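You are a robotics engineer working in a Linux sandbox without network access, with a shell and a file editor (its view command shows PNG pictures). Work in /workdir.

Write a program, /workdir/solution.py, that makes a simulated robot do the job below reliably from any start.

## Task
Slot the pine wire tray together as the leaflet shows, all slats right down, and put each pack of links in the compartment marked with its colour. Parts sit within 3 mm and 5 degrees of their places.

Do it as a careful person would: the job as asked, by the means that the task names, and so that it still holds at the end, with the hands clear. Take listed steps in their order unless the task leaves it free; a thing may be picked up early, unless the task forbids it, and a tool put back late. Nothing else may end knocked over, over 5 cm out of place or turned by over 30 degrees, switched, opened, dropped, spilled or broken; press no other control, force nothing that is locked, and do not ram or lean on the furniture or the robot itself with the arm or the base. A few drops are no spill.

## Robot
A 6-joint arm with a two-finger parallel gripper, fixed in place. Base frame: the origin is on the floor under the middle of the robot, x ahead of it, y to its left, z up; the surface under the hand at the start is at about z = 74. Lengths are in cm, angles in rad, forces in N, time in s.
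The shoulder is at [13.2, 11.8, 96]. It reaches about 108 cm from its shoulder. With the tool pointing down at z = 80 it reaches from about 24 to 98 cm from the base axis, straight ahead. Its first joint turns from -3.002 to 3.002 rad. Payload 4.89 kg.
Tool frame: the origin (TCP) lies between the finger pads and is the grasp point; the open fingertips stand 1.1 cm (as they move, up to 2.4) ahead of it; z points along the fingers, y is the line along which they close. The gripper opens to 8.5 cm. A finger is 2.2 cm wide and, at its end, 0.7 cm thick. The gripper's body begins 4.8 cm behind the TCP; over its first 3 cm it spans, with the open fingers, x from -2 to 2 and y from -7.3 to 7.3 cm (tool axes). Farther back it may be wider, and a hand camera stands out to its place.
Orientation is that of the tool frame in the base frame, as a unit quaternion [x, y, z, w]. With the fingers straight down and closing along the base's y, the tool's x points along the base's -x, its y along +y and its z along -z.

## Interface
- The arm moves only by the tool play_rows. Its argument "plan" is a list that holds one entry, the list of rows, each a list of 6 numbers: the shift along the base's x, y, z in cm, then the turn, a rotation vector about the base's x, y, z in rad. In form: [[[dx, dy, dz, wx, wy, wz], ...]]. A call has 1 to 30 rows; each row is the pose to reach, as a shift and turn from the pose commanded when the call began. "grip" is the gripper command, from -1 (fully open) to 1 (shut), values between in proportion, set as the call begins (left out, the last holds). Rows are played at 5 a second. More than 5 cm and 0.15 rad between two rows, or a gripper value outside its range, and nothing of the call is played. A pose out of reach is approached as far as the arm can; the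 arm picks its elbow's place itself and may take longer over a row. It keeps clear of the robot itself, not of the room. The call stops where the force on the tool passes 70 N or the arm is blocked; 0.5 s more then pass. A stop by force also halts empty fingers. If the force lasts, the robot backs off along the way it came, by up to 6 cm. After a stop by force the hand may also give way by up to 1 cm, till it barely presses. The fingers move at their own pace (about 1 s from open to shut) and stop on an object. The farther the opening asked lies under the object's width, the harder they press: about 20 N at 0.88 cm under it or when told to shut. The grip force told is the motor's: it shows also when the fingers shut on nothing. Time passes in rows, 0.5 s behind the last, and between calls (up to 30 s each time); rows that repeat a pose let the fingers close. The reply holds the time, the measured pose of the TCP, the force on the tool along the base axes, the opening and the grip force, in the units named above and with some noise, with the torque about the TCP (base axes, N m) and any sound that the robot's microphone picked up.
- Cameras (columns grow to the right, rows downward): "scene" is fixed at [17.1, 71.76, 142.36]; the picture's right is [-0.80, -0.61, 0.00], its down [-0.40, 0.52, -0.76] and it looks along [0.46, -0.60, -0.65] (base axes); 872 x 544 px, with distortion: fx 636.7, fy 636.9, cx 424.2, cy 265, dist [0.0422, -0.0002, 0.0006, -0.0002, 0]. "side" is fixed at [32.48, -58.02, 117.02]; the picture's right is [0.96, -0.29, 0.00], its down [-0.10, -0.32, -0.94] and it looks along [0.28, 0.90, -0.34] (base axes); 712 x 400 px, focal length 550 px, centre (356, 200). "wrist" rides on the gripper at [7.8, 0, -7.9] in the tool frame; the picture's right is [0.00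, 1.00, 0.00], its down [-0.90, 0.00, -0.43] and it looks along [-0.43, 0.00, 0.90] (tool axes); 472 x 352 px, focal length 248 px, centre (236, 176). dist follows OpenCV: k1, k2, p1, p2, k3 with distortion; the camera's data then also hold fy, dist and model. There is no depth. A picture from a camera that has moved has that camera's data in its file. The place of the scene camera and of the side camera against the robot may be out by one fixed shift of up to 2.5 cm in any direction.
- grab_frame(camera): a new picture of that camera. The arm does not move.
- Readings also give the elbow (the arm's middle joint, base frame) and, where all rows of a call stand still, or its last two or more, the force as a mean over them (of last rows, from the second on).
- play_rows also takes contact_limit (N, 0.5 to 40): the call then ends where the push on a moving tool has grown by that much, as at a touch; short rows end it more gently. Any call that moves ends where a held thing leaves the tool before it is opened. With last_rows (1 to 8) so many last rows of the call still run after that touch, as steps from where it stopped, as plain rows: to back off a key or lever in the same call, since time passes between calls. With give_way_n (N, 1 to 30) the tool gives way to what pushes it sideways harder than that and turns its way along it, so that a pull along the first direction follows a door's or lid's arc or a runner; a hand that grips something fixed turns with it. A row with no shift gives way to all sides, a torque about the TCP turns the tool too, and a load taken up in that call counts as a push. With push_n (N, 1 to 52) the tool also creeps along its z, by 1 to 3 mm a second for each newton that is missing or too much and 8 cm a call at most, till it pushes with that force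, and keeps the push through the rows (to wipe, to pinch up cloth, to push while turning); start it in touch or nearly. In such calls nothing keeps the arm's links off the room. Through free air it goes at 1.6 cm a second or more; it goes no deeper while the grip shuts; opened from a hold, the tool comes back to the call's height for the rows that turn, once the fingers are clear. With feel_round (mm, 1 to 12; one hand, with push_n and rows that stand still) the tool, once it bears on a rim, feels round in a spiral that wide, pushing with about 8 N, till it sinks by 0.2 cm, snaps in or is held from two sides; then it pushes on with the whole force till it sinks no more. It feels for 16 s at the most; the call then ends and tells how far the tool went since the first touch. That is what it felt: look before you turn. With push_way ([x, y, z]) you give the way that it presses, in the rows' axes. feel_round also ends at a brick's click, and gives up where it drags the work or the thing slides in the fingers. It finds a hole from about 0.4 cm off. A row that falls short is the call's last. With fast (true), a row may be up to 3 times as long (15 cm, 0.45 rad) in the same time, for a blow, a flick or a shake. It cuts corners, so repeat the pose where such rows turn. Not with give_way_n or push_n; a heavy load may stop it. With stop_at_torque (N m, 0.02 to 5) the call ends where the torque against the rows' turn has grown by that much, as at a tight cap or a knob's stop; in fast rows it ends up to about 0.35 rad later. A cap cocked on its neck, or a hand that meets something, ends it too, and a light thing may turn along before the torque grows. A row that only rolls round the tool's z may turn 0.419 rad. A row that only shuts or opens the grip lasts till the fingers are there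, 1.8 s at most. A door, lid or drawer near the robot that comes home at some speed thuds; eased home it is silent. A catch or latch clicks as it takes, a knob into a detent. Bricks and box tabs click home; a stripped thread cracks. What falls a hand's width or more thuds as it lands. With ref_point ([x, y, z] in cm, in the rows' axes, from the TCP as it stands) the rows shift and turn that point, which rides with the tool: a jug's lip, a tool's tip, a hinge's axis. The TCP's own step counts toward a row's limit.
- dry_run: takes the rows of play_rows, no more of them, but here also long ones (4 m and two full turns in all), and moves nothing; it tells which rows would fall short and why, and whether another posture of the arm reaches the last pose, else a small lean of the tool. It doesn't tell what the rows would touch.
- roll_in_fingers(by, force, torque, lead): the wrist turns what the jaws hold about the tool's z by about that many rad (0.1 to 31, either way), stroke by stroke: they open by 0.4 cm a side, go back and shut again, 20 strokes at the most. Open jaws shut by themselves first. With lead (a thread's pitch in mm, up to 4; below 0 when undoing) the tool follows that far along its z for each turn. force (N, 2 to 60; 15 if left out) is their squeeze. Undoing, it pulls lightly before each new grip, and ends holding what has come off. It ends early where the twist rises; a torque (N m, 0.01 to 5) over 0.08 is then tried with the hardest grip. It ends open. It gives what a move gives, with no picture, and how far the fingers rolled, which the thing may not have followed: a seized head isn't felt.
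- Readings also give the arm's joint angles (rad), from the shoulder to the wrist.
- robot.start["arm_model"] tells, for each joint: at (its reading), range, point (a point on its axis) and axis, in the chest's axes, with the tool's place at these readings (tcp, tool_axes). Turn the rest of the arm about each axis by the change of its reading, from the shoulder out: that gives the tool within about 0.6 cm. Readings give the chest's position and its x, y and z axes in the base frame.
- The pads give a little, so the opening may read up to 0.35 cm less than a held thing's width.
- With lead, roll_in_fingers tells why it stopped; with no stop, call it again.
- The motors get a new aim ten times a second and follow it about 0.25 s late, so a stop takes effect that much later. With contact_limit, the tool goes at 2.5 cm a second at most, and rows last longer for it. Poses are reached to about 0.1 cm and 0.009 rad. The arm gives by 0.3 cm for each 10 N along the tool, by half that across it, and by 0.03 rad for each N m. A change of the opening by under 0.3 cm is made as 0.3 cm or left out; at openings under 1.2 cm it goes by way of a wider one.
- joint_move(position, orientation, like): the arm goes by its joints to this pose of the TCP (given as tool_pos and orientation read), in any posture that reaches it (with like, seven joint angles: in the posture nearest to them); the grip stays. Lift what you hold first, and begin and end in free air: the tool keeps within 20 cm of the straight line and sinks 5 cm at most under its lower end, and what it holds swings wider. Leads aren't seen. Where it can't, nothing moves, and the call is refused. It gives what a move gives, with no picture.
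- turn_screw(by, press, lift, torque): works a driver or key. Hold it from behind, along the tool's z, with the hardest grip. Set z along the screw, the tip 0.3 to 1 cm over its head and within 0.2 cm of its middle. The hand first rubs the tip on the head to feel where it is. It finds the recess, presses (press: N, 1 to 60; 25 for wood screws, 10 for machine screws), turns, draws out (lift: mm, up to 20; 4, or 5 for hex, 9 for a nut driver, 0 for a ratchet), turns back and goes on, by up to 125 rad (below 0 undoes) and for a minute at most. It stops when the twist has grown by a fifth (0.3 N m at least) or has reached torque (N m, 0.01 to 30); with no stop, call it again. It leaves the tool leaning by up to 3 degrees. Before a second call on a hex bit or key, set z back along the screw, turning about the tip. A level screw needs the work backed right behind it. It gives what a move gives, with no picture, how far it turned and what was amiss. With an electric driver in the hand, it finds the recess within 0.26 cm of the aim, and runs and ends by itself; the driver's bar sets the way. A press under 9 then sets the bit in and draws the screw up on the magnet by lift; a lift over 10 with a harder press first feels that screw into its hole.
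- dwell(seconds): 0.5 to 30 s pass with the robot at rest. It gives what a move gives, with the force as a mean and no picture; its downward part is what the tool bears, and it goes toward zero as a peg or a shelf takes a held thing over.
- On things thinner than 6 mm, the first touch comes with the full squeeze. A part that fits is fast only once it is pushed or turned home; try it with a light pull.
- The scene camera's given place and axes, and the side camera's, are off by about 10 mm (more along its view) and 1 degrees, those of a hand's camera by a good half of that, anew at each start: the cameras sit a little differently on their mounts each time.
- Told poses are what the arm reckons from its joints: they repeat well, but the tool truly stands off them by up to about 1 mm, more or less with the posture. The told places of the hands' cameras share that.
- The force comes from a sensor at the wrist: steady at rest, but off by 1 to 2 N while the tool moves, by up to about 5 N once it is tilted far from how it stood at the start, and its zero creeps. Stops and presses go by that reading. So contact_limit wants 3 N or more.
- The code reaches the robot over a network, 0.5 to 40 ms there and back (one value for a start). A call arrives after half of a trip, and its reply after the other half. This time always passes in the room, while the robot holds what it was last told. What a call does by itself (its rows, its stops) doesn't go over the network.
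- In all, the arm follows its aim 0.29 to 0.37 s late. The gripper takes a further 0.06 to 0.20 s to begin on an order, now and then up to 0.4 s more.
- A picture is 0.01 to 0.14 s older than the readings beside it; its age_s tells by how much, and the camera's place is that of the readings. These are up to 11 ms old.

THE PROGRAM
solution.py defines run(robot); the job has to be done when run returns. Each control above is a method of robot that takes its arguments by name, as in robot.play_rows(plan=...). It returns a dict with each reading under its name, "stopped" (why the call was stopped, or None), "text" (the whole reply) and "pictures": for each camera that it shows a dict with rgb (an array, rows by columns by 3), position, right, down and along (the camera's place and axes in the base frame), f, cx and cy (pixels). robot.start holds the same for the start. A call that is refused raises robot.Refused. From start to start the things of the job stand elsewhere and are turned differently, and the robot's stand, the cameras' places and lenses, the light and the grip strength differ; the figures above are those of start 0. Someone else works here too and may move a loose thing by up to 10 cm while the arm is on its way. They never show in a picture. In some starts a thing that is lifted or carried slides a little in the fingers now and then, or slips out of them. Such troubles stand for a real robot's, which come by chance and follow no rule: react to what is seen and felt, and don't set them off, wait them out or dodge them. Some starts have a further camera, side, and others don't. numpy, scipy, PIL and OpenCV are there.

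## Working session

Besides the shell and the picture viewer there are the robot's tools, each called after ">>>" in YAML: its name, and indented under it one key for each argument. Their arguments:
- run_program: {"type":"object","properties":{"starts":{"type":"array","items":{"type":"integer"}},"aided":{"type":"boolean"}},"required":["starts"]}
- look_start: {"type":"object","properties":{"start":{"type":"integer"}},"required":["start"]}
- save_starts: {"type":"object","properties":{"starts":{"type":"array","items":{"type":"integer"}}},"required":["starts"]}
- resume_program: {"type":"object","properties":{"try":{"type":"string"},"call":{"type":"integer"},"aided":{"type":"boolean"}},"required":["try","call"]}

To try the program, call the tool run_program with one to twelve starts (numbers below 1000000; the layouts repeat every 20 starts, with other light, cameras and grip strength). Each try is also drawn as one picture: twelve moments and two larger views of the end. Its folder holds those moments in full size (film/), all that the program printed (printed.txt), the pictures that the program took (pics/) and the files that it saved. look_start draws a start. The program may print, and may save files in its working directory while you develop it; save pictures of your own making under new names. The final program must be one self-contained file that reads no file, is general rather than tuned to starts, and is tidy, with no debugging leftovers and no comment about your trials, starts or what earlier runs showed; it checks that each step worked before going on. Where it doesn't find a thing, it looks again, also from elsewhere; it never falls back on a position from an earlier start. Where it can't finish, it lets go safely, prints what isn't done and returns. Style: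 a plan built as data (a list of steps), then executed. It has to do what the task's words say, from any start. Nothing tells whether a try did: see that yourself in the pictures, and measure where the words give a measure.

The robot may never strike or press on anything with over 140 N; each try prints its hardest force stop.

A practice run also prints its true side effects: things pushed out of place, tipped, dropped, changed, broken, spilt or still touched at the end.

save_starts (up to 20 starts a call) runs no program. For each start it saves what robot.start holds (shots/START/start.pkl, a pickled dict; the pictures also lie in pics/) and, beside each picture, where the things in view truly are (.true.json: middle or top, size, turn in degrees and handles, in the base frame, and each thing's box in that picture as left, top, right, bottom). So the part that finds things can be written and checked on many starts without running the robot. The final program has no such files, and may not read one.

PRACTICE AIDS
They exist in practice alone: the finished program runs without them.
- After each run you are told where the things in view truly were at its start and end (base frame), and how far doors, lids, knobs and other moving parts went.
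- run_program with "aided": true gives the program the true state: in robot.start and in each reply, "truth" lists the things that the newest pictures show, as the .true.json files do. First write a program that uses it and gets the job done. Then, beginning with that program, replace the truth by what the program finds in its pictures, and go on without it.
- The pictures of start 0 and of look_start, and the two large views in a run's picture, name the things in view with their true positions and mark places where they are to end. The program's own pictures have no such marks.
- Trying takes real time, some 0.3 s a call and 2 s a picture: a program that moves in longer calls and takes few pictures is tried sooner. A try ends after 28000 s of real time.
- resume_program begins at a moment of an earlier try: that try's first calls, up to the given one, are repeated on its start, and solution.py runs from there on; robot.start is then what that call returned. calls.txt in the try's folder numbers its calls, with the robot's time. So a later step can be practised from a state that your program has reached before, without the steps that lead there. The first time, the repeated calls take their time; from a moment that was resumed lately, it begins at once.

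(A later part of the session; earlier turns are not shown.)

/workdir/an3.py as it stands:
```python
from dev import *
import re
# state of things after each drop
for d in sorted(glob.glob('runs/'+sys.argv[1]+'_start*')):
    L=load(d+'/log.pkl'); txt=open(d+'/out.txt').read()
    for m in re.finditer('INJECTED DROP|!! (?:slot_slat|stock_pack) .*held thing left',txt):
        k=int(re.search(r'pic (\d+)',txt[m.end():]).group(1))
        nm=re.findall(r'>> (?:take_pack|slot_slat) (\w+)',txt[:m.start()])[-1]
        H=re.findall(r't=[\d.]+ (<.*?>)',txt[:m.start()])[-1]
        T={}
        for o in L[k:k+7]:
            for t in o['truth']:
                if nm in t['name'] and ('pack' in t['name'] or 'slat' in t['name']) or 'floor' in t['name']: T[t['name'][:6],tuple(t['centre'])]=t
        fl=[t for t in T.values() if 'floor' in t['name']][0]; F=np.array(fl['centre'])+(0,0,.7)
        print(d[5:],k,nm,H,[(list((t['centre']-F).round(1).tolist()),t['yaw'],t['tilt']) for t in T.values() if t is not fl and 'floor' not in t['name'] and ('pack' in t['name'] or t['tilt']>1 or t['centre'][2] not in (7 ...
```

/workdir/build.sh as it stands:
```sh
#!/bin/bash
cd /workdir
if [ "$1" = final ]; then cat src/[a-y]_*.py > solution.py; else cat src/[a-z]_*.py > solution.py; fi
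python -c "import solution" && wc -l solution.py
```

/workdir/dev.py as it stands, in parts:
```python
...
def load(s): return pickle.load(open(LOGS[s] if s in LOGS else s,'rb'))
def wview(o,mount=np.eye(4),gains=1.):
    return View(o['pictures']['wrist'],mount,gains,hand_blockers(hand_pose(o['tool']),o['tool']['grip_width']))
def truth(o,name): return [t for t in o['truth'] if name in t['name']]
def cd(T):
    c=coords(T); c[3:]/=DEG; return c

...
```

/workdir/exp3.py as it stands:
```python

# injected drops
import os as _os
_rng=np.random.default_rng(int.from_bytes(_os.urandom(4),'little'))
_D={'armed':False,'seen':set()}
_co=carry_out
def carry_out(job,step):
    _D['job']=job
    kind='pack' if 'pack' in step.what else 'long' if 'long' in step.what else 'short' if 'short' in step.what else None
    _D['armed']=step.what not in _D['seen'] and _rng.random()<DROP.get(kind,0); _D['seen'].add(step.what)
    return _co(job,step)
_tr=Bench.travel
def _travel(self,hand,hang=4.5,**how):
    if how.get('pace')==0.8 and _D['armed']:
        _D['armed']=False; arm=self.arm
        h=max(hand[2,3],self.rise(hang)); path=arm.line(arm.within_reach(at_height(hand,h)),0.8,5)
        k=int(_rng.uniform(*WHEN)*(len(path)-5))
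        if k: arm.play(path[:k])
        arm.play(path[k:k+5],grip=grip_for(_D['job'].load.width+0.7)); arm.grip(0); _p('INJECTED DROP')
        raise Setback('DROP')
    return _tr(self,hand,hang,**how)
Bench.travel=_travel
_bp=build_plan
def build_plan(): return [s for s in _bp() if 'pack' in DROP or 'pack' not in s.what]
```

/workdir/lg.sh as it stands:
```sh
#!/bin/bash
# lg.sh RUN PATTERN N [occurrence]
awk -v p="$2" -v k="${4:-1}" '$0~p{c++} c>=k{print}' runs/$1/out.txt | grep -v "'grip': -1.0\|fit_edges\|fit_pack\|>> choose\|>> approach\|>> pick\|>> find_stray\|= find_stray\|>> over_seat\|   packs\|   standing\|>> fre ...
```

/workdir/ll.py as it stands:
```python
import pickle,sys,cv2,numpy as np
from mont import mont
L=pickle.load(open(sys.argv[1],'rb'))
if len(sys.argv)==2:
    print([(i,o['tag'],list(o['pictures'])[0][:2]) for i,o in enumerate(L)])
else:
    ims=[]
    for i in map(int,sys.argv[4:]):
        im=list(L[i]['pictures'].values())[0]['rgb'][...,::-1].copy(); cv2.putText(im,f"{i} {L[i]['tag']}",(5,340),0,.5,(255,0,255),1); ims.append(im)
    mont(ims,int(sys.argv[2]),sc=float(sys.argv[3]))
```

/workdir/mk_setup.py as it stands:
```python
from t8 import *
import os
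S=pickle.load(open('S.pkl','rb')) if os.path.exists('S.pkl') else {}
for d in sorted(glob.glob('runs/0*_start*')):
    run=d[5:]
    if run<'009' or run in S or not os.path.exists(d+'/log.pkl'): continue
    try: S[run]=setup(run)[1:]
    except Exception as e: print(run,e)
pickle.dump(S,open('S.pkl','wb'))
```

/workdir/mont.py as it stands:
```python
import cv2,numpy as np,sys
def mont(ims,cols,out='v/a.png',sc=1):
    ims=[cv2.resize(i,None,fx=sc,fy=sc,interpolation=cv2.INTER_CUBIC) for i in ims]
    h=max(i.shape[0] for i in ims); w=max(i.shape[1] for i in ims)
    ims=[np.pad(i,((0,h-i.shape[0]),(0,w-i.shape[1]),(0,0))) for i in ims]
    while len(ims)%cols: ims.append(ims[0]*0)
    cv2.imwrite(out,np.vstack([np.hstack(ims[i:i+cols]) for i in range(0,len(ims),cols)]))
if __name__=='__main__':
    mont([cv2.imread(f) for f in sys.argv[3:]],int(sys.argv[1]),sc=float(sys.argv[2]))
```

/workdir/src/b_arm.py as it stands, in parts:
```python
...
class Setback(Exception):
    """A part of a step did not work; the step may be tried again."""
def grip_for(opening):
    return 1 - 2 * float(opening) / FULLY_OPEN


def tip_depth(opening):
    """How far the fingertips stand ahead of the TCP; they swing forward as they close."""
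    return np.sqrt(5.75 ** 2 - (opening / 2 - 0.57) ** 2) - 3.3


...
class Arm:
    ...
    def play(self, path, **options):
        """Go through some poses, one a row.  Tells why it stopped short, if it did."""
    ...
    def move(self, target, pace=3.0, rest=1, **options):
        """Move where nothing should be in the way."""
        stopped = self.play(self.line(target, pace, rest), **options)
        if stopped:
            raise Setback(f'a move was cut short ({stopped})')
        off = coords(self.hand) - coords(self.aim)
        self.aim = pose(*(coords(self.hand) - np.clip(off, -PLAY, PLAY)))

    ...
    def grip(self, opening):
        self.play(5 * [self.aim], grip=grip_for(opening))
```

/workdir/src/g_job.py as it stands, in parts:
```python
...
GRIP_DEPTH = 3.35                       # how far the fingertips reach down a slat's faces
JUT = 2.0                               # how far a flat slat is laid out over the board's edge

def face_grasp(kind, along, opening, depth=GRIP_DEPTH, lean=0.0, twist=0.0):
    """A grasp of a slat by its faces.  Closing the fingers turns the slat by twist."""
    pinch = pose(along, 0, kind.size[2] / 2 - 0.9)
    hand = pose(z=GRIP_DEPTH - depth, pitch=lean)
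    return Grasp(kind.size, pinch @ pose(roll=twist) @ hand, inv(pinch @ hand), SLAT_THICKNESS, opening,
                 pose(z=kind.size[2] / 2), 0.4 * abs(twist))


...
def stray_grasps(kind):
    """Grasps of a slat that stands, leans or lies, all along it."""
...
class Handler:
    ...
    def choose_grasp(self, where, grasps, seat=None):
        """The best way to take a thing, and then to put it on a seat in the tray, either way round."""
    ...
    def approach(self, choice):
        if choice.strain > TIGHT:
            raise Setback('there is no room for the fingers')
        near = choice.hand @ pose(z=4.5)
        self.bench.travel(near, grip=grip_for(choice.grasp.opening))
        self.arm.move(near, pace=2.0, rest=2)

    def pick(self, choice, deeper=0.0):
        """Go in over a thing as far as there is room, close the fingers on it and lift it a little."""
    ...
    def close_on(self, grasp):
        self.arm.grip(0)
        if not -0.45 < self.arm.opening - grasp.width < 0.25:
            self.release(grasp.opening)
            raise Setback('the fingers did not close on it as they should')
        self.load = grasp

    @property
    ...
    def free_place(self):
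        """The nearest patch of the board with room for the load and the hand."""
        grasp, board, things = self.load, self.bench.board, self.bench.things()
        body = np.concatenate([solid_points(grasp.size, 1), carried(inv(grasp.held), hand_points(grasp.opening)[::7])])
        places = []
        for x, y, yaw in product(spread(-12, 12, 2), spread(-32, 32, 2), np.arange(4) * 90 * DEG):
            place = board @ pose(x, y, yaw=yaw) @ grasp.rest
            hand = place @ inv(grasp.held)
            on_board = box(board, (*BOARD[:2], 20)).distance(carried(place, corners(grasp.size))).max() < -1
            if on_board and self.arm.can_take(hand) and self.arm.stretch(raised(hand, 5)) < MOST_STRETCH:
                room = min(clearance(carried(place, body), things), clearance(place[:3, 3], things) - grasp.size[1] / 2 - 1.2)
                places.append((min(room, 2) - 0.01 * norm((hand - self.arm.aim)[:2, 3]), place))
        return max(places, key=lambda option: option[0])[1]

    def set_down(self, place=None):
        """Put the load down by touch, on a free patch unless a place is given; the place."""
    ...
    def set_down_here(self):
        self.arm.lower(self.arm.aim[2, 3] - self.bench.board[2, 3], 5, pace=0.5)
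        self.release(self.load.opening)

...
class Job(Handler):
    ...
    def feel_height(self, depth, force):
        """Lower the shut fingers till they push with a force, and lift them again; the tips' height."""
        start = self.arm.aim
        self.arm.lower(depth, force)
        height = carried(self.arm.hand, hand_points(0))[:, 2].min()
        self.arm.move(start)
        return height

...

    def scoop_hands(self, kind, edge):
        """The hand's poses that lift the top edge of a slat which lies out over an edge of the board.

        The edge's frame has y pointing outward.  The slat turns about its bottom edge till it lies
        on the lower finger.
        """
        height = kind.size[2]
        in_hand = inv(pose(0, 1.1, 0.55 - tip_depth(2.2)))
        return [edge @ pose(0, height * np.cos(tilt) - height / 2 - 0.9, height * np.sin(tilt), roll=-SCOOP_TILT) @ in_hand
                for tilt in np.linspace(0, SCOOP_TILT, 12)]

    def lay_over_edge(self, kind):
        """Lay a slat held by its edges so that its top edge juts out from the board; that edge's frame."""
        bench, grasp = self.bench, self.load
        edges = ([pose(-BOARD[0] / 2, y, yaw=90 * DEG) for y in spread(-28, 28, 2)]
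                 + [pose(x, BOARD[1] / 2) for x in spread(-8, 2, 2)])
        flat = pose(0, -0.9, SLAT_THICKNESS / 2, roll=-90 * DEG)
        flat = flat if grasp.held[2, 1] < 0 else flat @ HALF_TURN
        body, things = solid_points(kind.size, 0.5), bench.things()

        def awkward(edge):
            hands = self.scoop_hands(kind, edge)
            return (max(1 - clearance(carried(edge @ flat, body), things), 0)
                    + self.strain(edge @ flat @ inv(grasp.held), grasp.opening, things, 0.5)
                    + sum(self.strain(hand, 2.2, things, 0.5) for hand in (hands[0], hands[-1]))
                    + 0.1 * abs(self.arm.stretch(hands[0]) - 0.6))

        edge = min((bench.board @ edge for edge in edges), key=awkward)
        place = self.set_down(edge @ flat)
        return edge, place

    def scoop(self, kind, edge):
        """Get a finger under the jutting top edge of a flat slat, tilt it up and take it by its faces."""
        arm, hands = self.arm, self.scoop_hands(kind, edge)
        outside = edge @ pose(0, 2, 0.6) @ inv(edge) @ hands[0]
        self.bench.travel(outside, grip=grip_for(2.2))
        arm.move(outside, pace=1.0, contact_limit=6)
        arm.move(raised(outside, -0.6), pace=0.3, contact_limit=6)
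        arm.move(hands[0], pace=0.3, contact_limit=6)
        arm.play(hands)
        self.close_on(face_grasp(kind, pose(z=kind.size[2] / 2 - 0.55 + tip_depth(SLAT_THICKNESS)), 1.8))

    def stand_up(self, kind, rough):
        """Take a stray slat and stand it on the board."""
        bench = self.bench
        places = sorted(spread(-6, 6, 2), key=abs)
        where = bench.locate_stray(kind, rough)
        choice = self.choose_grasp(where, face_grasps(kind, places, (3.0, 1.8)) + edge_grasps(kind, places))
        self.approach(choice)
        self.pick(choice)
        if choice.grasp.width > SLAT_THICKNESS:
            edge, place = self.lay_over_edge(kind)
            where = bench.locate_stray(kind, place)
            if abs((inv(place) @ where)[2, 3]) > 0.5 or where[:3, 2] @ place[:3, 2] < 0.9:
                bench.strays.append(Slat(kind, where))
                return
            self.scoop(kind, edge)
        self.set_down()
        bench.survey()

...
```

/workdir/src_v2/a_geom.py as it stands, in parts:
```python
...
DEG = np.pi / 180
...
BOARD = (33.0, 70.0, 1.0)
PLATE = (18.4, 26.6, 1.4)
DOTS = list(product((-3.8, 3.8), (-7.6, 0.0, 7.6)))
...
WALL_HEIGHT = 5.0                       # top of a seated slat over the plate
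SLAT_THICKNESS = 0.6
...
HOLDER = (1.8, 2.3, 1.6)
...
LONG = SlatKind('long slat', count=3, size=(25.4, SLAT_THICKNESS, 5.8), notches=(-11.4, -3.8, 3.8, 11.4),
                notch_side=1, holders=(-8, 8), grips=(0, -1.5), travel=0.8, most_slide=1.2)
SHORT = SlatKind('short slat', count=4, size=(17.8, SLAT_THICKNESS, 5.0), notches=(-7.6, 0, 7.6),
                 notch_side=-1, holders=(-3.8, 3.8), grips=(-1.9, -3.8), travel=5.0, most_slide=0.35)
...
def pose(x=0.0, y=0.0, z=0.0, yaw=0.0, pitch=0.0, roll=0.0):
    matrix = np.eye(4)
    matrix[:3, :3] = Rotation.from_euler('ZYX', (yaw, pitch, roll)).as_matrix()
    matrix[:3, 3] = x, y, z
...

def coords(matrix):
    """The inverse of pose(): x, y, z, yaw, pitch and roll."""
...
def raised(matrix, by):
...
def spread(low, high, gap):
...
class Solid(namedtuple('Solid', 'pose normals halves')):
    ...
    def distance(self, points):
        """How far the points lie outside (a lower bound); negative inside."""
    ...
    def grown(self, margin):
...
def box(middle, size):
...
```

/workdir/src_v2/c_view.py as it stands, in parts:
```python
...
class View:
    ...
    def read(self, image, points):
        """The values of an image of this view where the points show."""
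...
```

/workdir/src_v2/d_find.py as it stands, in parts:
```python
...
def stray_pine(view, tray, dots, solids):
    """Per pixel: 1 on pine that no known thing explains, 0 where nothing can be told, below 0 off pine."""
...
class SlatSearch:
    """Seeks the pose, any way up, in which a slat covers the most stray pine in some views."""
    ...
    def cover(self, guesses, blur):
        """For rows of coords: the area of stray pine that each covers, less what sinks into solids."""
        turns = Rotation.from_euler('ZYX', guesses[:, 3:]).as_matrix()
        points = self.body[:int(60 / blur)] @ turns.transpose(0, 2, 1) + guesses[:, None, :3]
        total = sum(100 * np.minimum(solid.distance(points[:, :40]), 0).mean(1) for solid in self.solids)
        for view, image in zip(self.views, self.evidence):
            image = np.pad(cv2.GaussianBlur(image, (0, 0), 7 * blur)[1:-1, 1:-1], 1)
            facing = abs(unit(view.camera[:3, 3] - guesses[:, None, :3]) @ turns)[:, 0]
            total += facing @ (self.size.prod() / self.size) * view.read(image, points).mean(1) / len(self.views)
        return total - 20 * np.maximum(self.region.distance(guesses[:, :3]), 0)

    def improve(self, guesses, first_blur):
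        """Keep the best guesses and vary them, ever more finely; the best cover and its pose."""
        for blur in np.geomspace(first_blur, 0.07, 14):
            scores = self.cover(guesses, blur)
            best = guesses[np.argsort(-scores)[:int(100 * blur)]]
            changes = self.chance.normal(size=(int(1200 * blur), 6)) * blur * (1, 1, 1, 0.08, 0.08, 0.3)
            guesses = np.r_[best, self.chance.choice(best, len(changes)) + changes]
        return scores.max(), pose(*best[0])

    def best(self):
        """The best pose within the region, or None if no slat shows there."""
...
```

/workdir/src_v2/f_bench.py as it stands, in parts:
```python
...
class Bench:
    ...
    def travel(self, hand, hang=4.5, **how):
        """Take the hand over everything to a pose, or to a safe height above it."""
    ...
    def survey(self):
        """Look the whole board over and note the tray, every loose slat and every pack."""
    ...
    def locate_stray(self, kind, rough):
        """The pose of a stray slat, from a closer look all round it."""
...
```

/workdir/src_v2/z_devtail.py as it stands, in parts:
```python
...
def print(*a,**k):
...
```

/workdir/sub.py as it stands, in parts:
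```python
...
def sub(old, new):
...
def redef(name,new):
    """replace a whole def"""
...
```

```bash
cd /workdir && python - <<'E'
from sub import *
sub("JUT = 2.0                               # how far a flat slat is laid out over the board's edge",
    "INSET = 0.9                             # from the board's edge to the middle of a slat laid out over it")
sub("""            raise Setback('the fingers did not close on it as they should')
        self.load = grasp
""","""            raise Setback('the fingers did not close on it as they should')
        self.load = grasp._replace(opening=min(grasp.opening, grasp.width + 1.2))
""")
sub("spread(-32, 32, 2), np.arange(4)","spread(-33, 33, 1), np.arange(4)")
sub("min(room, 2) - 0.01 *","min(room, 2.5) - 0.01 *")
redef('scoop_hands','''
    def scoop_hands(self, kind, edge):
        """The hand's poses that raise a slat which lies with its top edge out over an edge of the board.

        The edge's frame has y pointing outward.  The slat rests on the outer finger and turns about
        its bottom edge; from half way up the hand turns with it and slips down over it.
        """
        height, tilts = kind.size[2], np.linspace(0, 83, 22)
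        rolls = np.interp(tilts, (45, 83), (-45, 0)) * DEG
        depths = np.interp(tilts, (0, 20, 60, 83), (0.55, 0.9, 1.3, GRIP_DEPTH))
        return [edge @ pose(0, height * (np.cos(tilt) - 0.5) - INSET, height * np.sin(tilt), roll=roll)
                @ pose(0, -1.1, tip_depth(2.2) - depth) for tilt, roll, depth in zip(tilts * DEG, rolls, depths)]
''')
sub("pose(0, -0.9, SLAT_THICKNESS / 2, roll=-90 * DEG)","pose(0, -INSET, SLAT_THICKNESS / 2, roll=-90 * DEG)")
redef('scoop','''
    def scoop(self, kind, edge):
        """Get a finger under the jutting top edge of a flat slat, tilt it up and leave it standing."""
        arm, hands = self.arm, self.scoop_hands(kind, edge)
        outside = edge @ pose(0, 2, 0.6) @ inv(edge) @ hands[0]
        self.bench.travel(outside, grip=grip_for(2.2))
        arm.move(outside, pace=1.0, contact_limit=6)
        arm.move(raised(outside, -0.6), pace=0.3, contact_limit=6)
        arm.move(hands[0], pace=0.3, contact_limit=6)
        arm.play(hands, contact_limit=12)
        self.close_on(face_grasp(kind, 0, 1.8))
        arm.move(raised(hands[-1], 1), pace=0.5)
        self.set_down_here()
''')
redef('stand_up','''
    def stand_up(self, kind, rough):
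        """Bring a stray slat one step nearer to standing on the board, and look at the result."""
        bench = self.bench
        choice = self.choose_grasp(bench.locate_stray(kind, rough), stray_grasps(kind))
        self.approach(choice)
        self.pick(choice, deeper=0.4)
        if choice.grasp.width == SLAT_THICKNESS:
            self.set_down()
        else:
            edge, place = self.lay_over_edge(kind)
            off = coords(inv(place) @ bench.locate_stray(kind, place))
            if abs(off[2]) < 0.5 and abs(off[4:]).max() < 10 * DEG:
                self.scoop(kind, edge @ pose(0, off[2]))
        bench.survey()
''')
sub("""        arm.grip(0)
        if all(abs(self.feel_height(3.5, force) - bench.tray[2, 3] - WALL_HEIGHT) > 0.15 for force in (15, 30)):
""","""        arm.move(raised(home, 4.5), grip=grip_for(0), rest=4)
        if not any(-0.5 < self.feel_height(3.5, force) - bench.tray[2, 3] - WALL_HEIGHT < 0.15 for force in (15, 30)):
""")
sub("""        total = sum(100 * np.minimum(solid.distance(points[:, :40]), 0).mean(1) for solid in self.solids)
""","""        total = sum(100 * np.minimum(solid.distance(points[:, :40]), 0).mean(1) for solid in self.solids)
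        total -= 0.5 * (guesses[:, 2] - self.region.pose[2, 3]) + np.minimum(10 * abs(np.sin(2 * guesses[:, 5])), 1)
""")
sub("the area of stray pine that each covers, less what sinks into solids.\"\"\"","the area of stray pine that each covers, less for each unlikely feature.\n\n        A slat is unlikely to sink into a solid, to hang high, or to be neither upright nor flat.\n        \"\"\"")
sub("""            guesses = np.r_[best, self.chance.choice(best, len(changes)) + changes]""","""            changes[::2, 5] = 0
            guesses = np.r_[best, self.chance.choice(best, len(changes)) + changes]""")
E
grep -n "= feel_height" runs/013_start*/out.txt | awk '{print $NF}' | sort | uniq -c | tr '\n' ' '
cat > t16.py <<'E'
from dev import *
import re
S=pickle.load(open('S.pkl','rb'))
def P(s):
    c=np.array(re.findall(r'-?[\d.]+',s),float); c[3:]*=DEG; return pose(*c)
for run in sys.argv[1:]:
    L=load(f'runs/{run}/log.pkl'); mount,plate,g=S[run]; txt=open(f'runs/{run}/out.txt').read()
    board=P(re.search(r'find_board (<.*>)',txt).group(1)); seen=set()
    for m in re.finditer(r'>> locate_stray (\w+) slat (<.*>)',txt):
        kind=LONG if m.group(1)=='long' else SHORT; rough=P(m.group(2))
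        k=int(re.search(r'pic (\d+)',txt[m.end():]).group(1))
        if L[k+4]['tag']!='locate_stray': continue
        vs=[wview(o,mount,g) for o in L[k:k+5]]
        T={tuple(t['centre']):t for o in L[k:k+5] for t in truth(o,'slat')}
        me=min((t for t in T.values() if m.group(1) in t['name']),key=lambda t:norm(t['centre']-rough[:3,3]))
        if tuple(me['centre']) in seen: continue
        seen.add(tuple(me['centre']))
        fl=[t for o in L[k-7:k+5] for t in truth(o,'floor')][-1]
        pl=pose(*fl['centre'][:2],plate[2,3],((fl['yaw'])%180-90)*DEG)
        solids=[box(raised(pl,-.7),PLATE)]+[box(board@pose(x,y,.8),HOLDER) for x,y in list(product((-8,8),(20,24.5,29)))+list(product((-3.8,3.8),(-18,-22,-26,-30)))]
        for t in T.values():
            kd=LONG if 'long' in t['name'] else SHORT
            if t is not me: solids.append(box(pose(*t['centre'],(t['yaw']+(90 if kd==SHORT else 0))*DEG),kd.size))
        ev=[stray_pine(v,pl,[d for d in DOTS if d!=(-3.8,0)],solids) for v in vs]; t1=time.time()
        w=SlatSearch(kind,vs,ev,solids+[box(raised(board,-.5),BOARD),box(raised(board,-6),(300,300,10))],box(rough,kind.size).grown(3)).best()
        print(run,k,'true',me['centre'],me['yaw'],me['tilt'],'->',None if w is None else (cd(w)-np.r_[me['centre'],0,0,0]),round(time.time()-t1,1))
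E
python mk_setup.py; python t16.py 016_start0 016_start8 016_start2 016_start13 013_start17
```

```text
      1 76.22       1 76.30       2 76.33       1 76.35       1 76.36       1 76.37       1 76.38       2 81.18       2 81.20       1 81.21       1 81.23       1 81.25       2 81.26       2 81.27       1 81.28       1 81.31       7 81.32       7 81.33       6 81.34       3 81.35       8 81.36       4 81.37       6 81.38 015_start7 'NoneType' object has no attribute 'group'
016_start0 22 true [65.4, 39.1, 76.7] 15.0 99 -> [  0.04   0.11  -0.54  15.33  -4.74 -90.  ] 16.0
016_start8 22 true [90.7, 33.6, 79.3] 55.0 0 -> [-0.11 -0.02  0.36 55.53 -0.5   0.  ] 18.5
016_start8 44 true [95.7, 26.4, 78.5] 90.0 0 -> [ -0.17   0.2    0.83 -89.07   2.32  -0.  ] 21.9
016_start8 56 true [95.6, 26.4, 78.5] 90.0 5 -> [  0.45   0.02   0.66  90.41  -0.41 -19.51] 17.2
016_start8 68 true [95.4, 26.4, 78.5] 90.0 5 -> [  0.55  -0.01   0.6   90.29  -0.06 -19.29] 17.9
016_start2 22 true [79.6, 33.0, 76.7] -74.0 90 -> [ -0.12  -0.18  -0.18 -73.75  -0.02  90.  ] 16.5
016_start2 27 true [58.8, 3.0, 75.3] -90.0 90 -> [ -0.05   0.    -0.12  90.25   0.16 -90.  ] 19.9
016_start2 39 true [68.2, 31.0, 76.4] -90.0 65 -> [-0.17 -0.07 -0.28 90.32  1.16 65.44] 17.7
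016_start13 22 true [83.0, 25.9, 76.7] -52.0 90 -> [  0.11   0.04   0.   -52.88  -0.91 -90.  ] 19.5
016_start13 27 true [58.8, -12.1, 75.3] 90.0 90 -> [  0.04  -0.01  -0.02  90.15  -0.72 -89.83] 16.0
016_start13 39 true [74.3, -12.6, 77.7] 0.0 23 -> [ 0.04 -0.03  0.15 -0.12 -0.7  25.5 ] 14.9
016_start13 63 true [74.6, -12.5, 77.7] 0.0 24 -> [-0.03 -0.13  0.1   0.1  -0.51 27.36] 14.9
013_start17 25 true [67.1, 15.1, 79.3] 90.0 0 -> [-0.06 -0.43 -0.17 90.69 -2.38  0.  ] 14.9
013_start17 45 true [66.8, 19.0, 79.3] -111.0 0 -> [-0.01  0.06  0.36 69.46  0.16 -0.  ] 16.4
```

```bash
cd /workdir && python - <<'E'
from sub import *
sub("total -= 0.5 * (guesses[:, 2] - self.region.pose[2, 3]) + np.minimum(10 * abs(np.sin(2 * guesses[:, 5])), 1)",
    "total -= 0.2 * (guesses[:, 2] - self.region.pose[2, 3]) + np.minimum(10 * abs(guesses[:, 5]), 1.5)")
sub("to hang high, or to be neither upright nor flat.","to hang high or to lean just a little.")
E
uptime; OMP_NUM_THREADS=1 OPENBLAS_NUM_THREADS=1 python t16.py 016_start0 016_start8 > o1.txt &
OMP_NUM_THREADS=1 OPENBLAS_NUM_THREADS=1 python t16.py 016_start2 016_start13; wait; cat o1.txt
./build.sh; (echo "DROP={'long':0.67,'short':0.75};WHEN=(0.1,0.98)"; cat exp3.py) >> solution.py
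```

```text
 09:41:05 up  3:55,  0 users,  load average: 1.15, 1.15, 1.52
016_start2 22 true [79.6, 33.0, 76.7] -74.0 90 -> [ -0.13  -0.11  -0.06 -73.67  -0.6   87.69] 16.8
016_start2 27 true [58.8, 3.0, 75.3] -90.0 90 -> [ -0.04  -0.05  -0.12  90.33   0.15 -89.49] 16.9
016_start2 39 true [68.2, 31.0, 76.4] -90.0 65 -> [-0.11 -0.04 -0.32 90.09  1.12 66.37] 18.5
016_start13 22 true [83.0, 25.9, 76.7] -52.0 90 -> [  0.11   0.02  -0.   -52.65  -1.04 -88.21] 17.4
016_start13 27 true [58.8, -12.1, 75.3] 90.0 90 -> [  0.05   0.08  -0.1  -89.72   0.5   89.71] 19.2
016_start13 39 true [74.3, -12.6, 77.7] 0.0 23 -> [ 0.07 -0.04  0.1  -0.08 -0.24 26.11] 17.0
016_start13 63 true [74.6, -12.5, 77.7] 0.0 24 -> [-0.02 -0.1   0.09  0.19 -0.36 27.29] 14.6
016_start0 22 true [65.4, 39.1, 76.7] 15.0 99 -> [  0.05   0.07  -0.38  15.3   -4.43 -94.24] 17.4
016_start8 22 true [90.7, 33.6, 79.3] 55.0 0 -> [ 0.42  0.74  0.38 55.38  0.64 -0.09] 15.1
016_start8 44 true [95.7, 26.4, 78.5] 90.0 0 -> [ -0.22   0.23   0.86 -88.5    2.52   0.  ] 17.5
016_start8 56 true [95.6, 26.4, 78.5] 90.0 5 -> [ -0.43   0.22   0.88 -88.5    3.67   0.08] 15.2
016_start8 68 true [95.4, 26.4, 78.5] 90.0 5 -> [ -0.53   0.25   0.89 -87.69   3.37  -0.  ] 15.5
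1489 solution.py
```

>>> run_program:
  starts: [0,8,2,13]
  aided: true

```text
start 0: the program ran to its end; ended at 1461 s after 584 calls; force stops 0; side effects: none; picture: runs/017_start0/film.png
truly, at the start (base frame, cm): long notched slat middle [64.5, 41.0, 77.9], turned 0.0 degrees; long notched slat middle [64.5, 45.5, 77.9], turned 0.0 degrees; long notched slat middle [64.5, 50.0, 77.9], turned 0.0 degrees; short notched slat middle [64.5, 3.0, 77.5], turned -90.0 degrees; short notched slat middle [64.5, -1.0, 77.5], turned -90.0 degrees; short notched slat middle [64.5, -5.0, 77.5], turned -90.0 degrees; short notched slat middle [64.5, -9.0, 77.5], turned -90.0 degrees; red link pack middle [52.5, 18.5, 76.1], turned 0.0 degrees; blue link pack middle [46.6, 30.6, 75.1], turned 89.0 degrees; black link pack middle [45.1, 23.2, 75.1], turned 71.0 degrees; green link pack middle [52.5, 8.5, 76.1], turned 0.0 degrees; white link pack middle [52.5, 28.5, 76.1], turned 0.0 degrees; yellow link pack middle [52.5, 13.5, 76.1], turned 0.0 degrees; white face plate middle [74.0, -49.5, 75.7], turned -90.0 degrees
truly, at the end (base frame, cm): long notched slat middle [60.5, 21.1, 78.5], turned 90.0 degrees; long notched slat middle [75.7, 21.2, 78.5], turned 90.0 degrees; long notched slat middle [68.1, 21.1, 78.5], turned 90.0 degrees; short notched slat middle [68.1, 17.4, 78.9], turned 90.0 degrees; short notched slat middle [68.1, 32.5, 78.9], turned -90.0 degrees; short notched slat middle [68.1, 9.7, 78.9], turned -90.0 degrees; short notched slat middle [68.1, 24.9, 78.9], turned 90.0 degrees; red link pack middle [52.5, 18.5, 76.1], turned 0.0 degrees; blue link pack middle [46.6, 30.6, 75.1], turned 89.0 degrees; black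 link pack middle [45.1, 23.2, 75.1], turned 71.0 degrees; green link pack middle [52.5, 8.5, 76.1], turned 0.0 degrees; white link pack middle [52.5, 28.5, 76.1], turned 0.0 degrees; yellow link pack middle [52.5, 13.5, 76.1], turned 0.0 degrees; tray kit board middle [64.5, 21.0, 75.3], turned -90.0 degrees; grooved pine floor middle [68.1, 21.1, 75.7], turned -90.0 degrees
far long slat: DROP
middle long slat: DROP
left end short slat: DROP
right end short slat: DROP
left inner short slat: DROP
The tray is slotted together and stocked.
sim t 1460.7 pics 145 real 1879

start 8: the program ran to its end; ended at 270 s after 103 calls; force stops 0; side effects: none; picture: runs/017_start8/film.png
truly, at the start (base frame, cm): long notched slat middle [84.5, 46.0, 77.9], turned 0.0 degrees; long notched slat middle [84.5, 50.5, 77.9], turned 0.0 degrees; long notched slat middle [84.5, 55.0, 77.9], turned 0.0 degrees; short notched slat middle [84.5, 8.0, 77.5], turned -90.0 degrees; short notched slat middle [84.5, 4.0, 77.5], turned -90.0 degrees; short notched slat middle [84.5, 0.0, 77.5], turned -90.0 degrees; short notched slat middle [84.5, -4.0, 77.5], turned -90.0 degrees; red link pack middle [72.5, 23.5, 76.1], turned 0.0 degrees; blue link pack middle [70.5, 41.1, 76.1], turned 75.0 degrees; black link pack middle [72.5, 28.5, 76.1], turned 0.0 degrees; green link pack middle [72.5, 13.5, 76.1], turned 0.0 degrees; white link pack middle [72.5, 33.5, 76.1], turned 0.0 degrees; yellow link pack middle [65.1, 20.3, 75.1], turned -106.0 degrees
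truly, at the end (base frame, cm): long notched slat middle [84.5, 46.0, 77.9], turned 0.0 degrees; long notched slat middle [84.5, 50.5, 77.9], turned 0.0 degrees; long notched slat middle [84.5, 55.0, 77.9], turned 0.0 degrees; short notched slat middle [84.5, 8.0, 77.5], turned -90.0 degrees; short notched slat middle [84.5, 4.0, 77.5], turned -90.0 degrees; short notched slat middle [84.5, 0.0, 77.5], turned -90.0 degrees; short notched slat middle [84.5, -4.0, 77.5], turned -90.0 degrees; red link pack middle [72.5, 23.5, 76.1], turned 0.0 degrees; blue link pack middle [70.5, 41.1, 76.1], turned 75.0 degrees; black link pack middle [72.5, 28.5, 76.1], turned 0.0 degrees; green link pack middle [72.5, 13.5, 76.1], turned 0.0 degrees; white link pack middle [72.5, 33.5, 76.1], turned 0.0 degrees; yellow link pack middle [65.1, 20.3, 75.1], turned -106.0 degrees; grooved pine floor middle [88.0, 26.0, 75.7], turned -90.0 degrees; tray kit board middle [84.5, 26.0, 75.3], turned -90.0 degrees; blue work t-shirt middle [117.3, 57.4, 79.0], its own corners (two of the hem, then the upper outer ends) [[127.2, 53.1, 74.6], [124.0, 55.0, 74.5], [127.0, 61.4, 77.4], [127.0, 60.0, 74.8]], the middle of its top edge [111.4, 59.6, 82.2], 12% lying open
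far long slat: the long slat is not where it was
Not done: far long slat; middle long slat; near long slat; left end short slat; right end short slat; left inner short slat; right inner short slat; stand clear
sim t 270.3 pics 47 real 425

start 2: the program ran to its end; ended at 1349 s after 534 calls; force stops 0; side effects: none; picture: runs/017_start2/film.png
truly, at the start (base frame, cm): long notched slat middle [74.5, 51.0, 77.9], turned 0.0 degrees; long notched slat middle [74.5, 55.5, 77.9], turned 0.0 degrees; long notched slat middle [74.5, 60.0, 77.9], turned 0.0 degrees; short notched slat middle [74.5, 13.0, 77.5], turned -90.0 degrees; short notched slat middle [74.5, 9.0, 77.5], turned -90.0 degrees; short notched slat middle [74.5, 5.0, 77.5], turned -90.0 degrees; short notched slat middle [74.5, 1.0, 77.5], turned -90.0 degrees; red link pack middle [62.5, 28.5, 76.1], turned 0.0 degrees; blue link pack middle [63.2, 45.6, 76.1], turned 129.0 degrees; black link pack middle [55.6, 35.4, 75.1], turned -91.0 degrees; green link pack middle [62.5, 18.5, 76.1], turned 0.0 degrees; white link pack middle [62.5, 38.5, 76.1], turned 0.0 degrees; yellow link pack middle [62.5, 23.5, 76.1], turned 0.0 degrees
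truly, at the end (base frame, cm): long notched slat middle [70.4, 31.1, 78.5], turned -90.0 degrees; long notched slat middle [85.6, 31.1, 78.5], turned -90.0 degrees; long notched slat middle [78.0, 31.1, 78.5], turned -90.0 degrees; short notched slat middle [78.0, 42.5, 78.9], turned -90.0 degrees; short notched slat middle [78.0, 19.7, 78.9], turned -90.0 degrees; short notched slat middle [75.4, 16.0, 77.5], turned -89.0 degrees; short notched slat middle [74.5, 1.0, 77.5], turned -90.0 degrees; red link pack middle [62.5, 28.5, 76.1], turned 0.0 degrees; blue link pack middle [63.2, 45.6, 76.1], turned 129.0 degrees; black link pack middle [55.6, 35.4, 75.1], turned -91.0 degrees; green link pack middle [62.8, 18.6, 76.1], turned 1.0 degrees; white link pack middle [62.5, 38.5, 76.1], turned 0.0 degrees; yellow link pack middle [62.5, 23.5, 76.1], turned 0.0 degrees; grooved pine floor middle [78.0, 31.1, 75.7], turned -90.0 degrees; tray kit board middle [74.5, 31.0, 75.3], turned -90.0 degrees; wire tray leaflet middle [106.9, 19.5, 87.3], turned -90.0 degrees
far long slat: DROP
near long slat: DROP
right end short slat: DROP
left inner short slat: DROP
left inner short slat: there is no room for the fingers
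Not done: left inner short slat; right inner short slat; stand clear
sim t 1348.8 pics 149 real 1725

start 13: the program ran to its end; ended at 1665 s after 668 calls; force stops 0; side effects: none; picture: runs/017_start13/film.png
truly, at the start (base frame, cm): long notched slat middle [74.5, 36.0, 77.9], turned 0.0 degrees; long notched slat middle [74.5, 40.5, 77.9], turned 0.0 degrees; long notched slat middle [74.5, 45.0, 77.9], turned 0.0 degrees; short notched slat middle [74.5, -2.0, 77.5], turned -90.0 degrees; short notched slat middle [74.5, -6.0, 77.5], turned -90.0 degrees; short notched slat middle [74.5, -10.0, 77.5], turned -90.0 degrees; short notched slat middle [74.5, -14.0, 77.5], turned -90.0 degrees; red link pack middle [62.5, 13.5, 76.1], turned 0.0 degrees; blue link pack middle [64.7, 30.7, 76.1], turned -89.0 degrees; black link pack middle [62.5, 18.5, 76.1], turned 0.0 degrees; green link pack middle [55.5, 4.0, 75.1], turned -68.0 degrees; white link pack middle [62.5, 23.5, 76.1], turned 0.0 degrees; yellow link pack middle [62.5, 8.5, 76.1], turned 0.0 degrees
truly, at the end (base frame, cm): long notched slat middle [85.7, 16.1, 78.5], turned -90.0 degrees; long notched slat middle [78.1, 16.0, 78.5], turned 90.0 degrees; long notched slat middle [70.5, 15.9, 78.5], turned -90.0 degrees; short notched slat middle [78.1, 19.8, 78.9], turned 91.0 degrees; short notched slat middle [78.1, 27.4, 78.9], turned -90.0 degrees; short notched slat middle [78.1, 12.2, 78.9], turned -89.0 degrees; short notched slat middle [78.2, 4.6, 78.9], turned -90.0 degrees; red link pack middle [62.5, 13.5, 76.1], turned 0.0 degrees; blue link pack middle [64.7, 30.7, 76.1], turned -89.0 degrees; black link pack middle [62.5, 18.5, 76.1],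 turned 0.0 degrees; green link pack middle [55.5, 4.0, 75.1], turned -68.0 degrees; white link pack middle [62.5, 23.5, 76.1], turned 0.0 degrees; yellow link pack middle [62.5, 8.5, 76.1], turned 0.0 degrees; tray kit board middle [74.5, 16.0, 75.3], turned -90.0 degrees; grooved pine floor middle [78.1, 16.0, 75.7], turned -90.0 degrees
middle long slat: DROP
left end short slat: DROP
left end short slat: the fingers did not close on it as they should
right end short slat: DROP
left inner short slat: DROP
right inner short slat: DROP
The tray is slotted together and stocked.
sim t 1665.3 pics 167 real 2122
```

```bash
cd /workdir && python an3.py 017 | cut -c1-200; grep -n "calibrate \|standing\|locate_slat" -A0 runs/017_start8/out.txt | cut -c1-250 | head -8; grep -A7 ">> locate_slat" runs/017_start8/out.txt | grep -v "^--" | cut -c1-170 | head -16; grep -A5 ">> locate_slat" runs/016_start8/out.txt | grep fit_edges;  for r in runs/013_* runs/014_* runs/017_*; do echo $r $(grep -A5 ">> locate_slat" $r/out.txt | grep fit_edges | awk '{print $NF}' | tr -d ')'); done
```

```text
017_start0 15 long <67.78 34.34 89.86|29.0 -0.1 0.2> [([-2.2, 17.8, 0.2], 12.0, 77)]
017_start0 55 long <66.72 24.77 89.91|76.1 -0.2 0.0> [([-1.6, 7.1, 2.9], 66.0, 0)]
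017_start0 81 short <64.54 25.13 89.08|-0.2 -9.9 -0.3> [([-2.8, 3.1, 5.3], -1.0, 90)]
017_start0 109 short <63.68 0.35 89.05|0.2 -10.0 -0.1> []
017_start0 120 short <63.78 5.88 89.13|-0.0 -10.0 0.1> [([-3.6, -19.0, 2.7], -90.0, 0)]
017_start13 18 long <76.88 16.22 89.80|86.1 -0.4 -0.1> [([-1.3, 3.0, 2.9], 77.0, 0)]
017_start13 44 short <74.38 17.70 89.07|0.6 14.7 -0.0> [([-2.7, 0.9, 5.3], 178.0, 90)]
017_start13 84 short <74.08 -2.37 89.01|0.2 14.8 -0.3> [([-4.5, -24.4, 0.5], -3.0, 90)]
017_start13 112 short <73.29 15.12 89.05|-11.7 -0.1 -0.3> [([-4.4, -2.4, 5.3], 170.0, 90)]
017_start13 140 short <68.64 0.40 89.05|-44.6 -0.4 -0.3> [([-7.3, -17.2, 0.5], -71.0, 90)]
017_start2 15 long <82.88 33.32 89.77|-75.7 0.2 0.0> [([0.5, 3.1, 0.3], -67.0, 90)]
017_start2 46 long <67.75 23.85 89.72|-89.8 -0.1 -0.1> [([-14.5, -12.0, 1.1], -99.0, 90)]
017_start2 94 short <75.08 18.64 88.93|-0.0 -10.1 0.3> []
017_start2 117 short <73.87 19.80 88.94|-0.0 -9.9 0.1> []
37:   = calibrate (<-0.14 0.11 0.39|0.8 0.2 0.1> <87.98 26.05 76.38|0.0 0.0 0.0>)
--
65:   standing ['<84.41 50.52 77.88|0.0 0.0 0.0>', '<84.42 46.02 77.88|0.1 0.0 0.0>', '<84.41 55.02 77.88|-0.0 0.0 0.0>', '<84.50 0.01 77.48|0.0 0.0 0.0>', '<84.48 -4.01 77.48|-0.0 0.0 0.0>', '<84.48 8.02 77.48|0.0 0.0 0.0>', '<84.48 4.01 77.48|0.0 0
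--
69:>> locate_slat long slat
--
73:!! locate_slat the long slat is not where it was
--
>> locate_slat long slat
      #34 t=79.5 <83.33 45.36 88.90|0.1 0.1 0.2> F[0.3, -0.2, 0.0] M[0.03, 0.04, 0.01] w8.5 {'grip': -1.0} 
      #35 pic 14 wrist TRUTH long notched slat [84.5, 46.0, 77.9] yaw 0.0 tilt 0 inhand [  1.19   0.59 -11.  ]
   = fit_edges (<84.48 46.04 77.88|0.0 0.0 0.0> 0.54)
!! locate_slat the long slat is not where it was
!! slot_slat the long slat is not where it was
PRINT slot in the far long slat: the long slat is not where it was
>> survey
>> locate_slat long slat
      #51 t=127.2 <83.33 45.37 88.87|0.1 0.1 0.2> F[-0.1, 0.2, 0.2] M[-0.03, -0.01, 0.0] w8.5 {'grip': -1.0} 
      #52 pic 22 wrist TRUTH long notched slat [84.5, 46.0, 77.9] yaw 0.0 tilt 0 inhand [  1.19   0.58 -10.97]
   = fit_edges (<84.47 46.03 77.88|0.0 0.0 0.0> 0.57)
!! locate_slat the long slat is not where it was
!! slot_slat the long slat is not where it was
PRINT slot in the far long slat: the long slat is not where it was
>> survey
   = fit_edges (<84.48 46.08 77.88|0.4 0.0 0.0> 0.65)
   = fit_edges (<86.45 42.06 77.88|0.4 0.0 0.0> 0.78)
runs/013_start10 0.95 0.96 1.00 1.00 1.00 1.00
runs/013_start12 0.91 0.94 0.99 1.00 1.00 1.00 0.95
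runs/013_start13 0.95 0.95 0.96 1.00 1.00 1.00 1.00
runs/013_start15 0.92 0.93 0.95 1.00 1.00 1.00 1.00
runs/013_start17 1.00 1.00 0.98 1.00 0.97 1.00 1.00 0.96 1.00 1.00
runs/013_start2 0.95 0.95 0.95 1.00 1.00 1.00 1.00
runs/013_start3 0.97 0.91 0.94 1.00 1.00 1.00 1.00
runs/013_start6 0.90 0.99 0.97 1.00 1.00 1.00 1.00
runs/014_start1 0.91 0.91 0.91 1.00 1.00 1.00 1.00 1.00
runs/014_start13 0.99 1.00 0.95 1.00 1.00 1.00 1.00
runs/014_start2 0.95 0.95 0.95 1.00 1.00 1.00 1.00
runs/014_start8 0.85 0.86 0.92 1.00 1.00 1.00 1.00
runs/017_start0 0.97 0.94 1.00 0.94 0.94 1.00 1.00 1.00 1.00 1.00 1.00 1.00
runs/017_start13 1.00 1.00 0.96 0.98 1.00 1.00 1.00 1.00 1.00 1.00 1.00 1.00
runs/017_start2 0.95 0.94 0.95 0.94 0.95 1.00 1.00 1.00 1.00 1.00 1.00 1.00 1.00
runs/017_start8 0.54 0.57 0.56 0.55 0.55
```

```bash
cd /workdir && python ll.py runs/017_start8/log.pkl 1 2 14 && cp v/a.png v/b.png; ./lg.sh 017_start2 "INJECTED" 22 4 | cut -c1-200; python ll.py runs/017_start2/log.pkl 3 1 117 118 119
```

```text
INJECTED DROP
PRINT slot in the left inner short slat: DROP
>> survey
#467 t=1171.9 <73.84 19.80 94.78|-0.0 -9.9 0.1> F[0.4, -0.7, -1.0] w0.0 {} 
#481 pic 123  short [78.0, 42.5, 78.9] yaw -90.0 tilt 0 inhand [  6.09 -12.61 -21.23]
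strays [] 
>> slot_slat short slat <0.00 3.80 2.50|0.0 0.0 0.0>
>> locate_slat short slat
#483 pic 124  short [78.0, 19.7, 78.9] yaw -90.0 tilt 0 inhand [ 2.66  3.66 -9.39]
= locate_slat <75.37 16.02 77.36|0.7 0.0 0.0>
= choose_grasp (1.20 ((17.80 0.60 5.00) <-1.90 0.00 1.60|0.0 -5.0 0.0> <1.75 0.00 -1.76|0.0 5.0 0.0> 0.60 1.80 <0.00 0.00 2.50|0.0 0.0 0.0> 0.00) <73.
PRINT slot in the left inner short slat: there is no room for the fingers
>> survey
#484 t=1215.1 <75.39 16.00 94.70|0.5 0.1 0.0> F[0.2, -0.7, -1.0] w8.5 {} 
#498 pic 131  short [78.0, 42.5, 78.9] yaw -90.0 tilt 0 inhand [  6.03 -12.53 -21.34]
strays [] 
>> slot_slat short slat <0.00 3.80 2.50|0.0 0.0 0.0>
>> locate_slat short slat
#500 pic 132  short [78.0, 19.7, 78.9] yaw -90.0 tilt 0 inhand [ 2.63  3.61 -9.46]
= locate_slat <75.38 16.01 77.36|0.7 0.0 0.0>
= choose_grasp (1.18 ((17.80 0.60 5.00) <-1.90 0.00 1.60|0.0 -5.0 0.0> <1.75 0.00 -1.76|0.0 5.0 0.0> 0.60 1.80 <0.00 0.00 2.50|0.0 0.0 0.0> 0.00) <73.
PRINT slot in the left inner short slat: there is no room for the fingers
```

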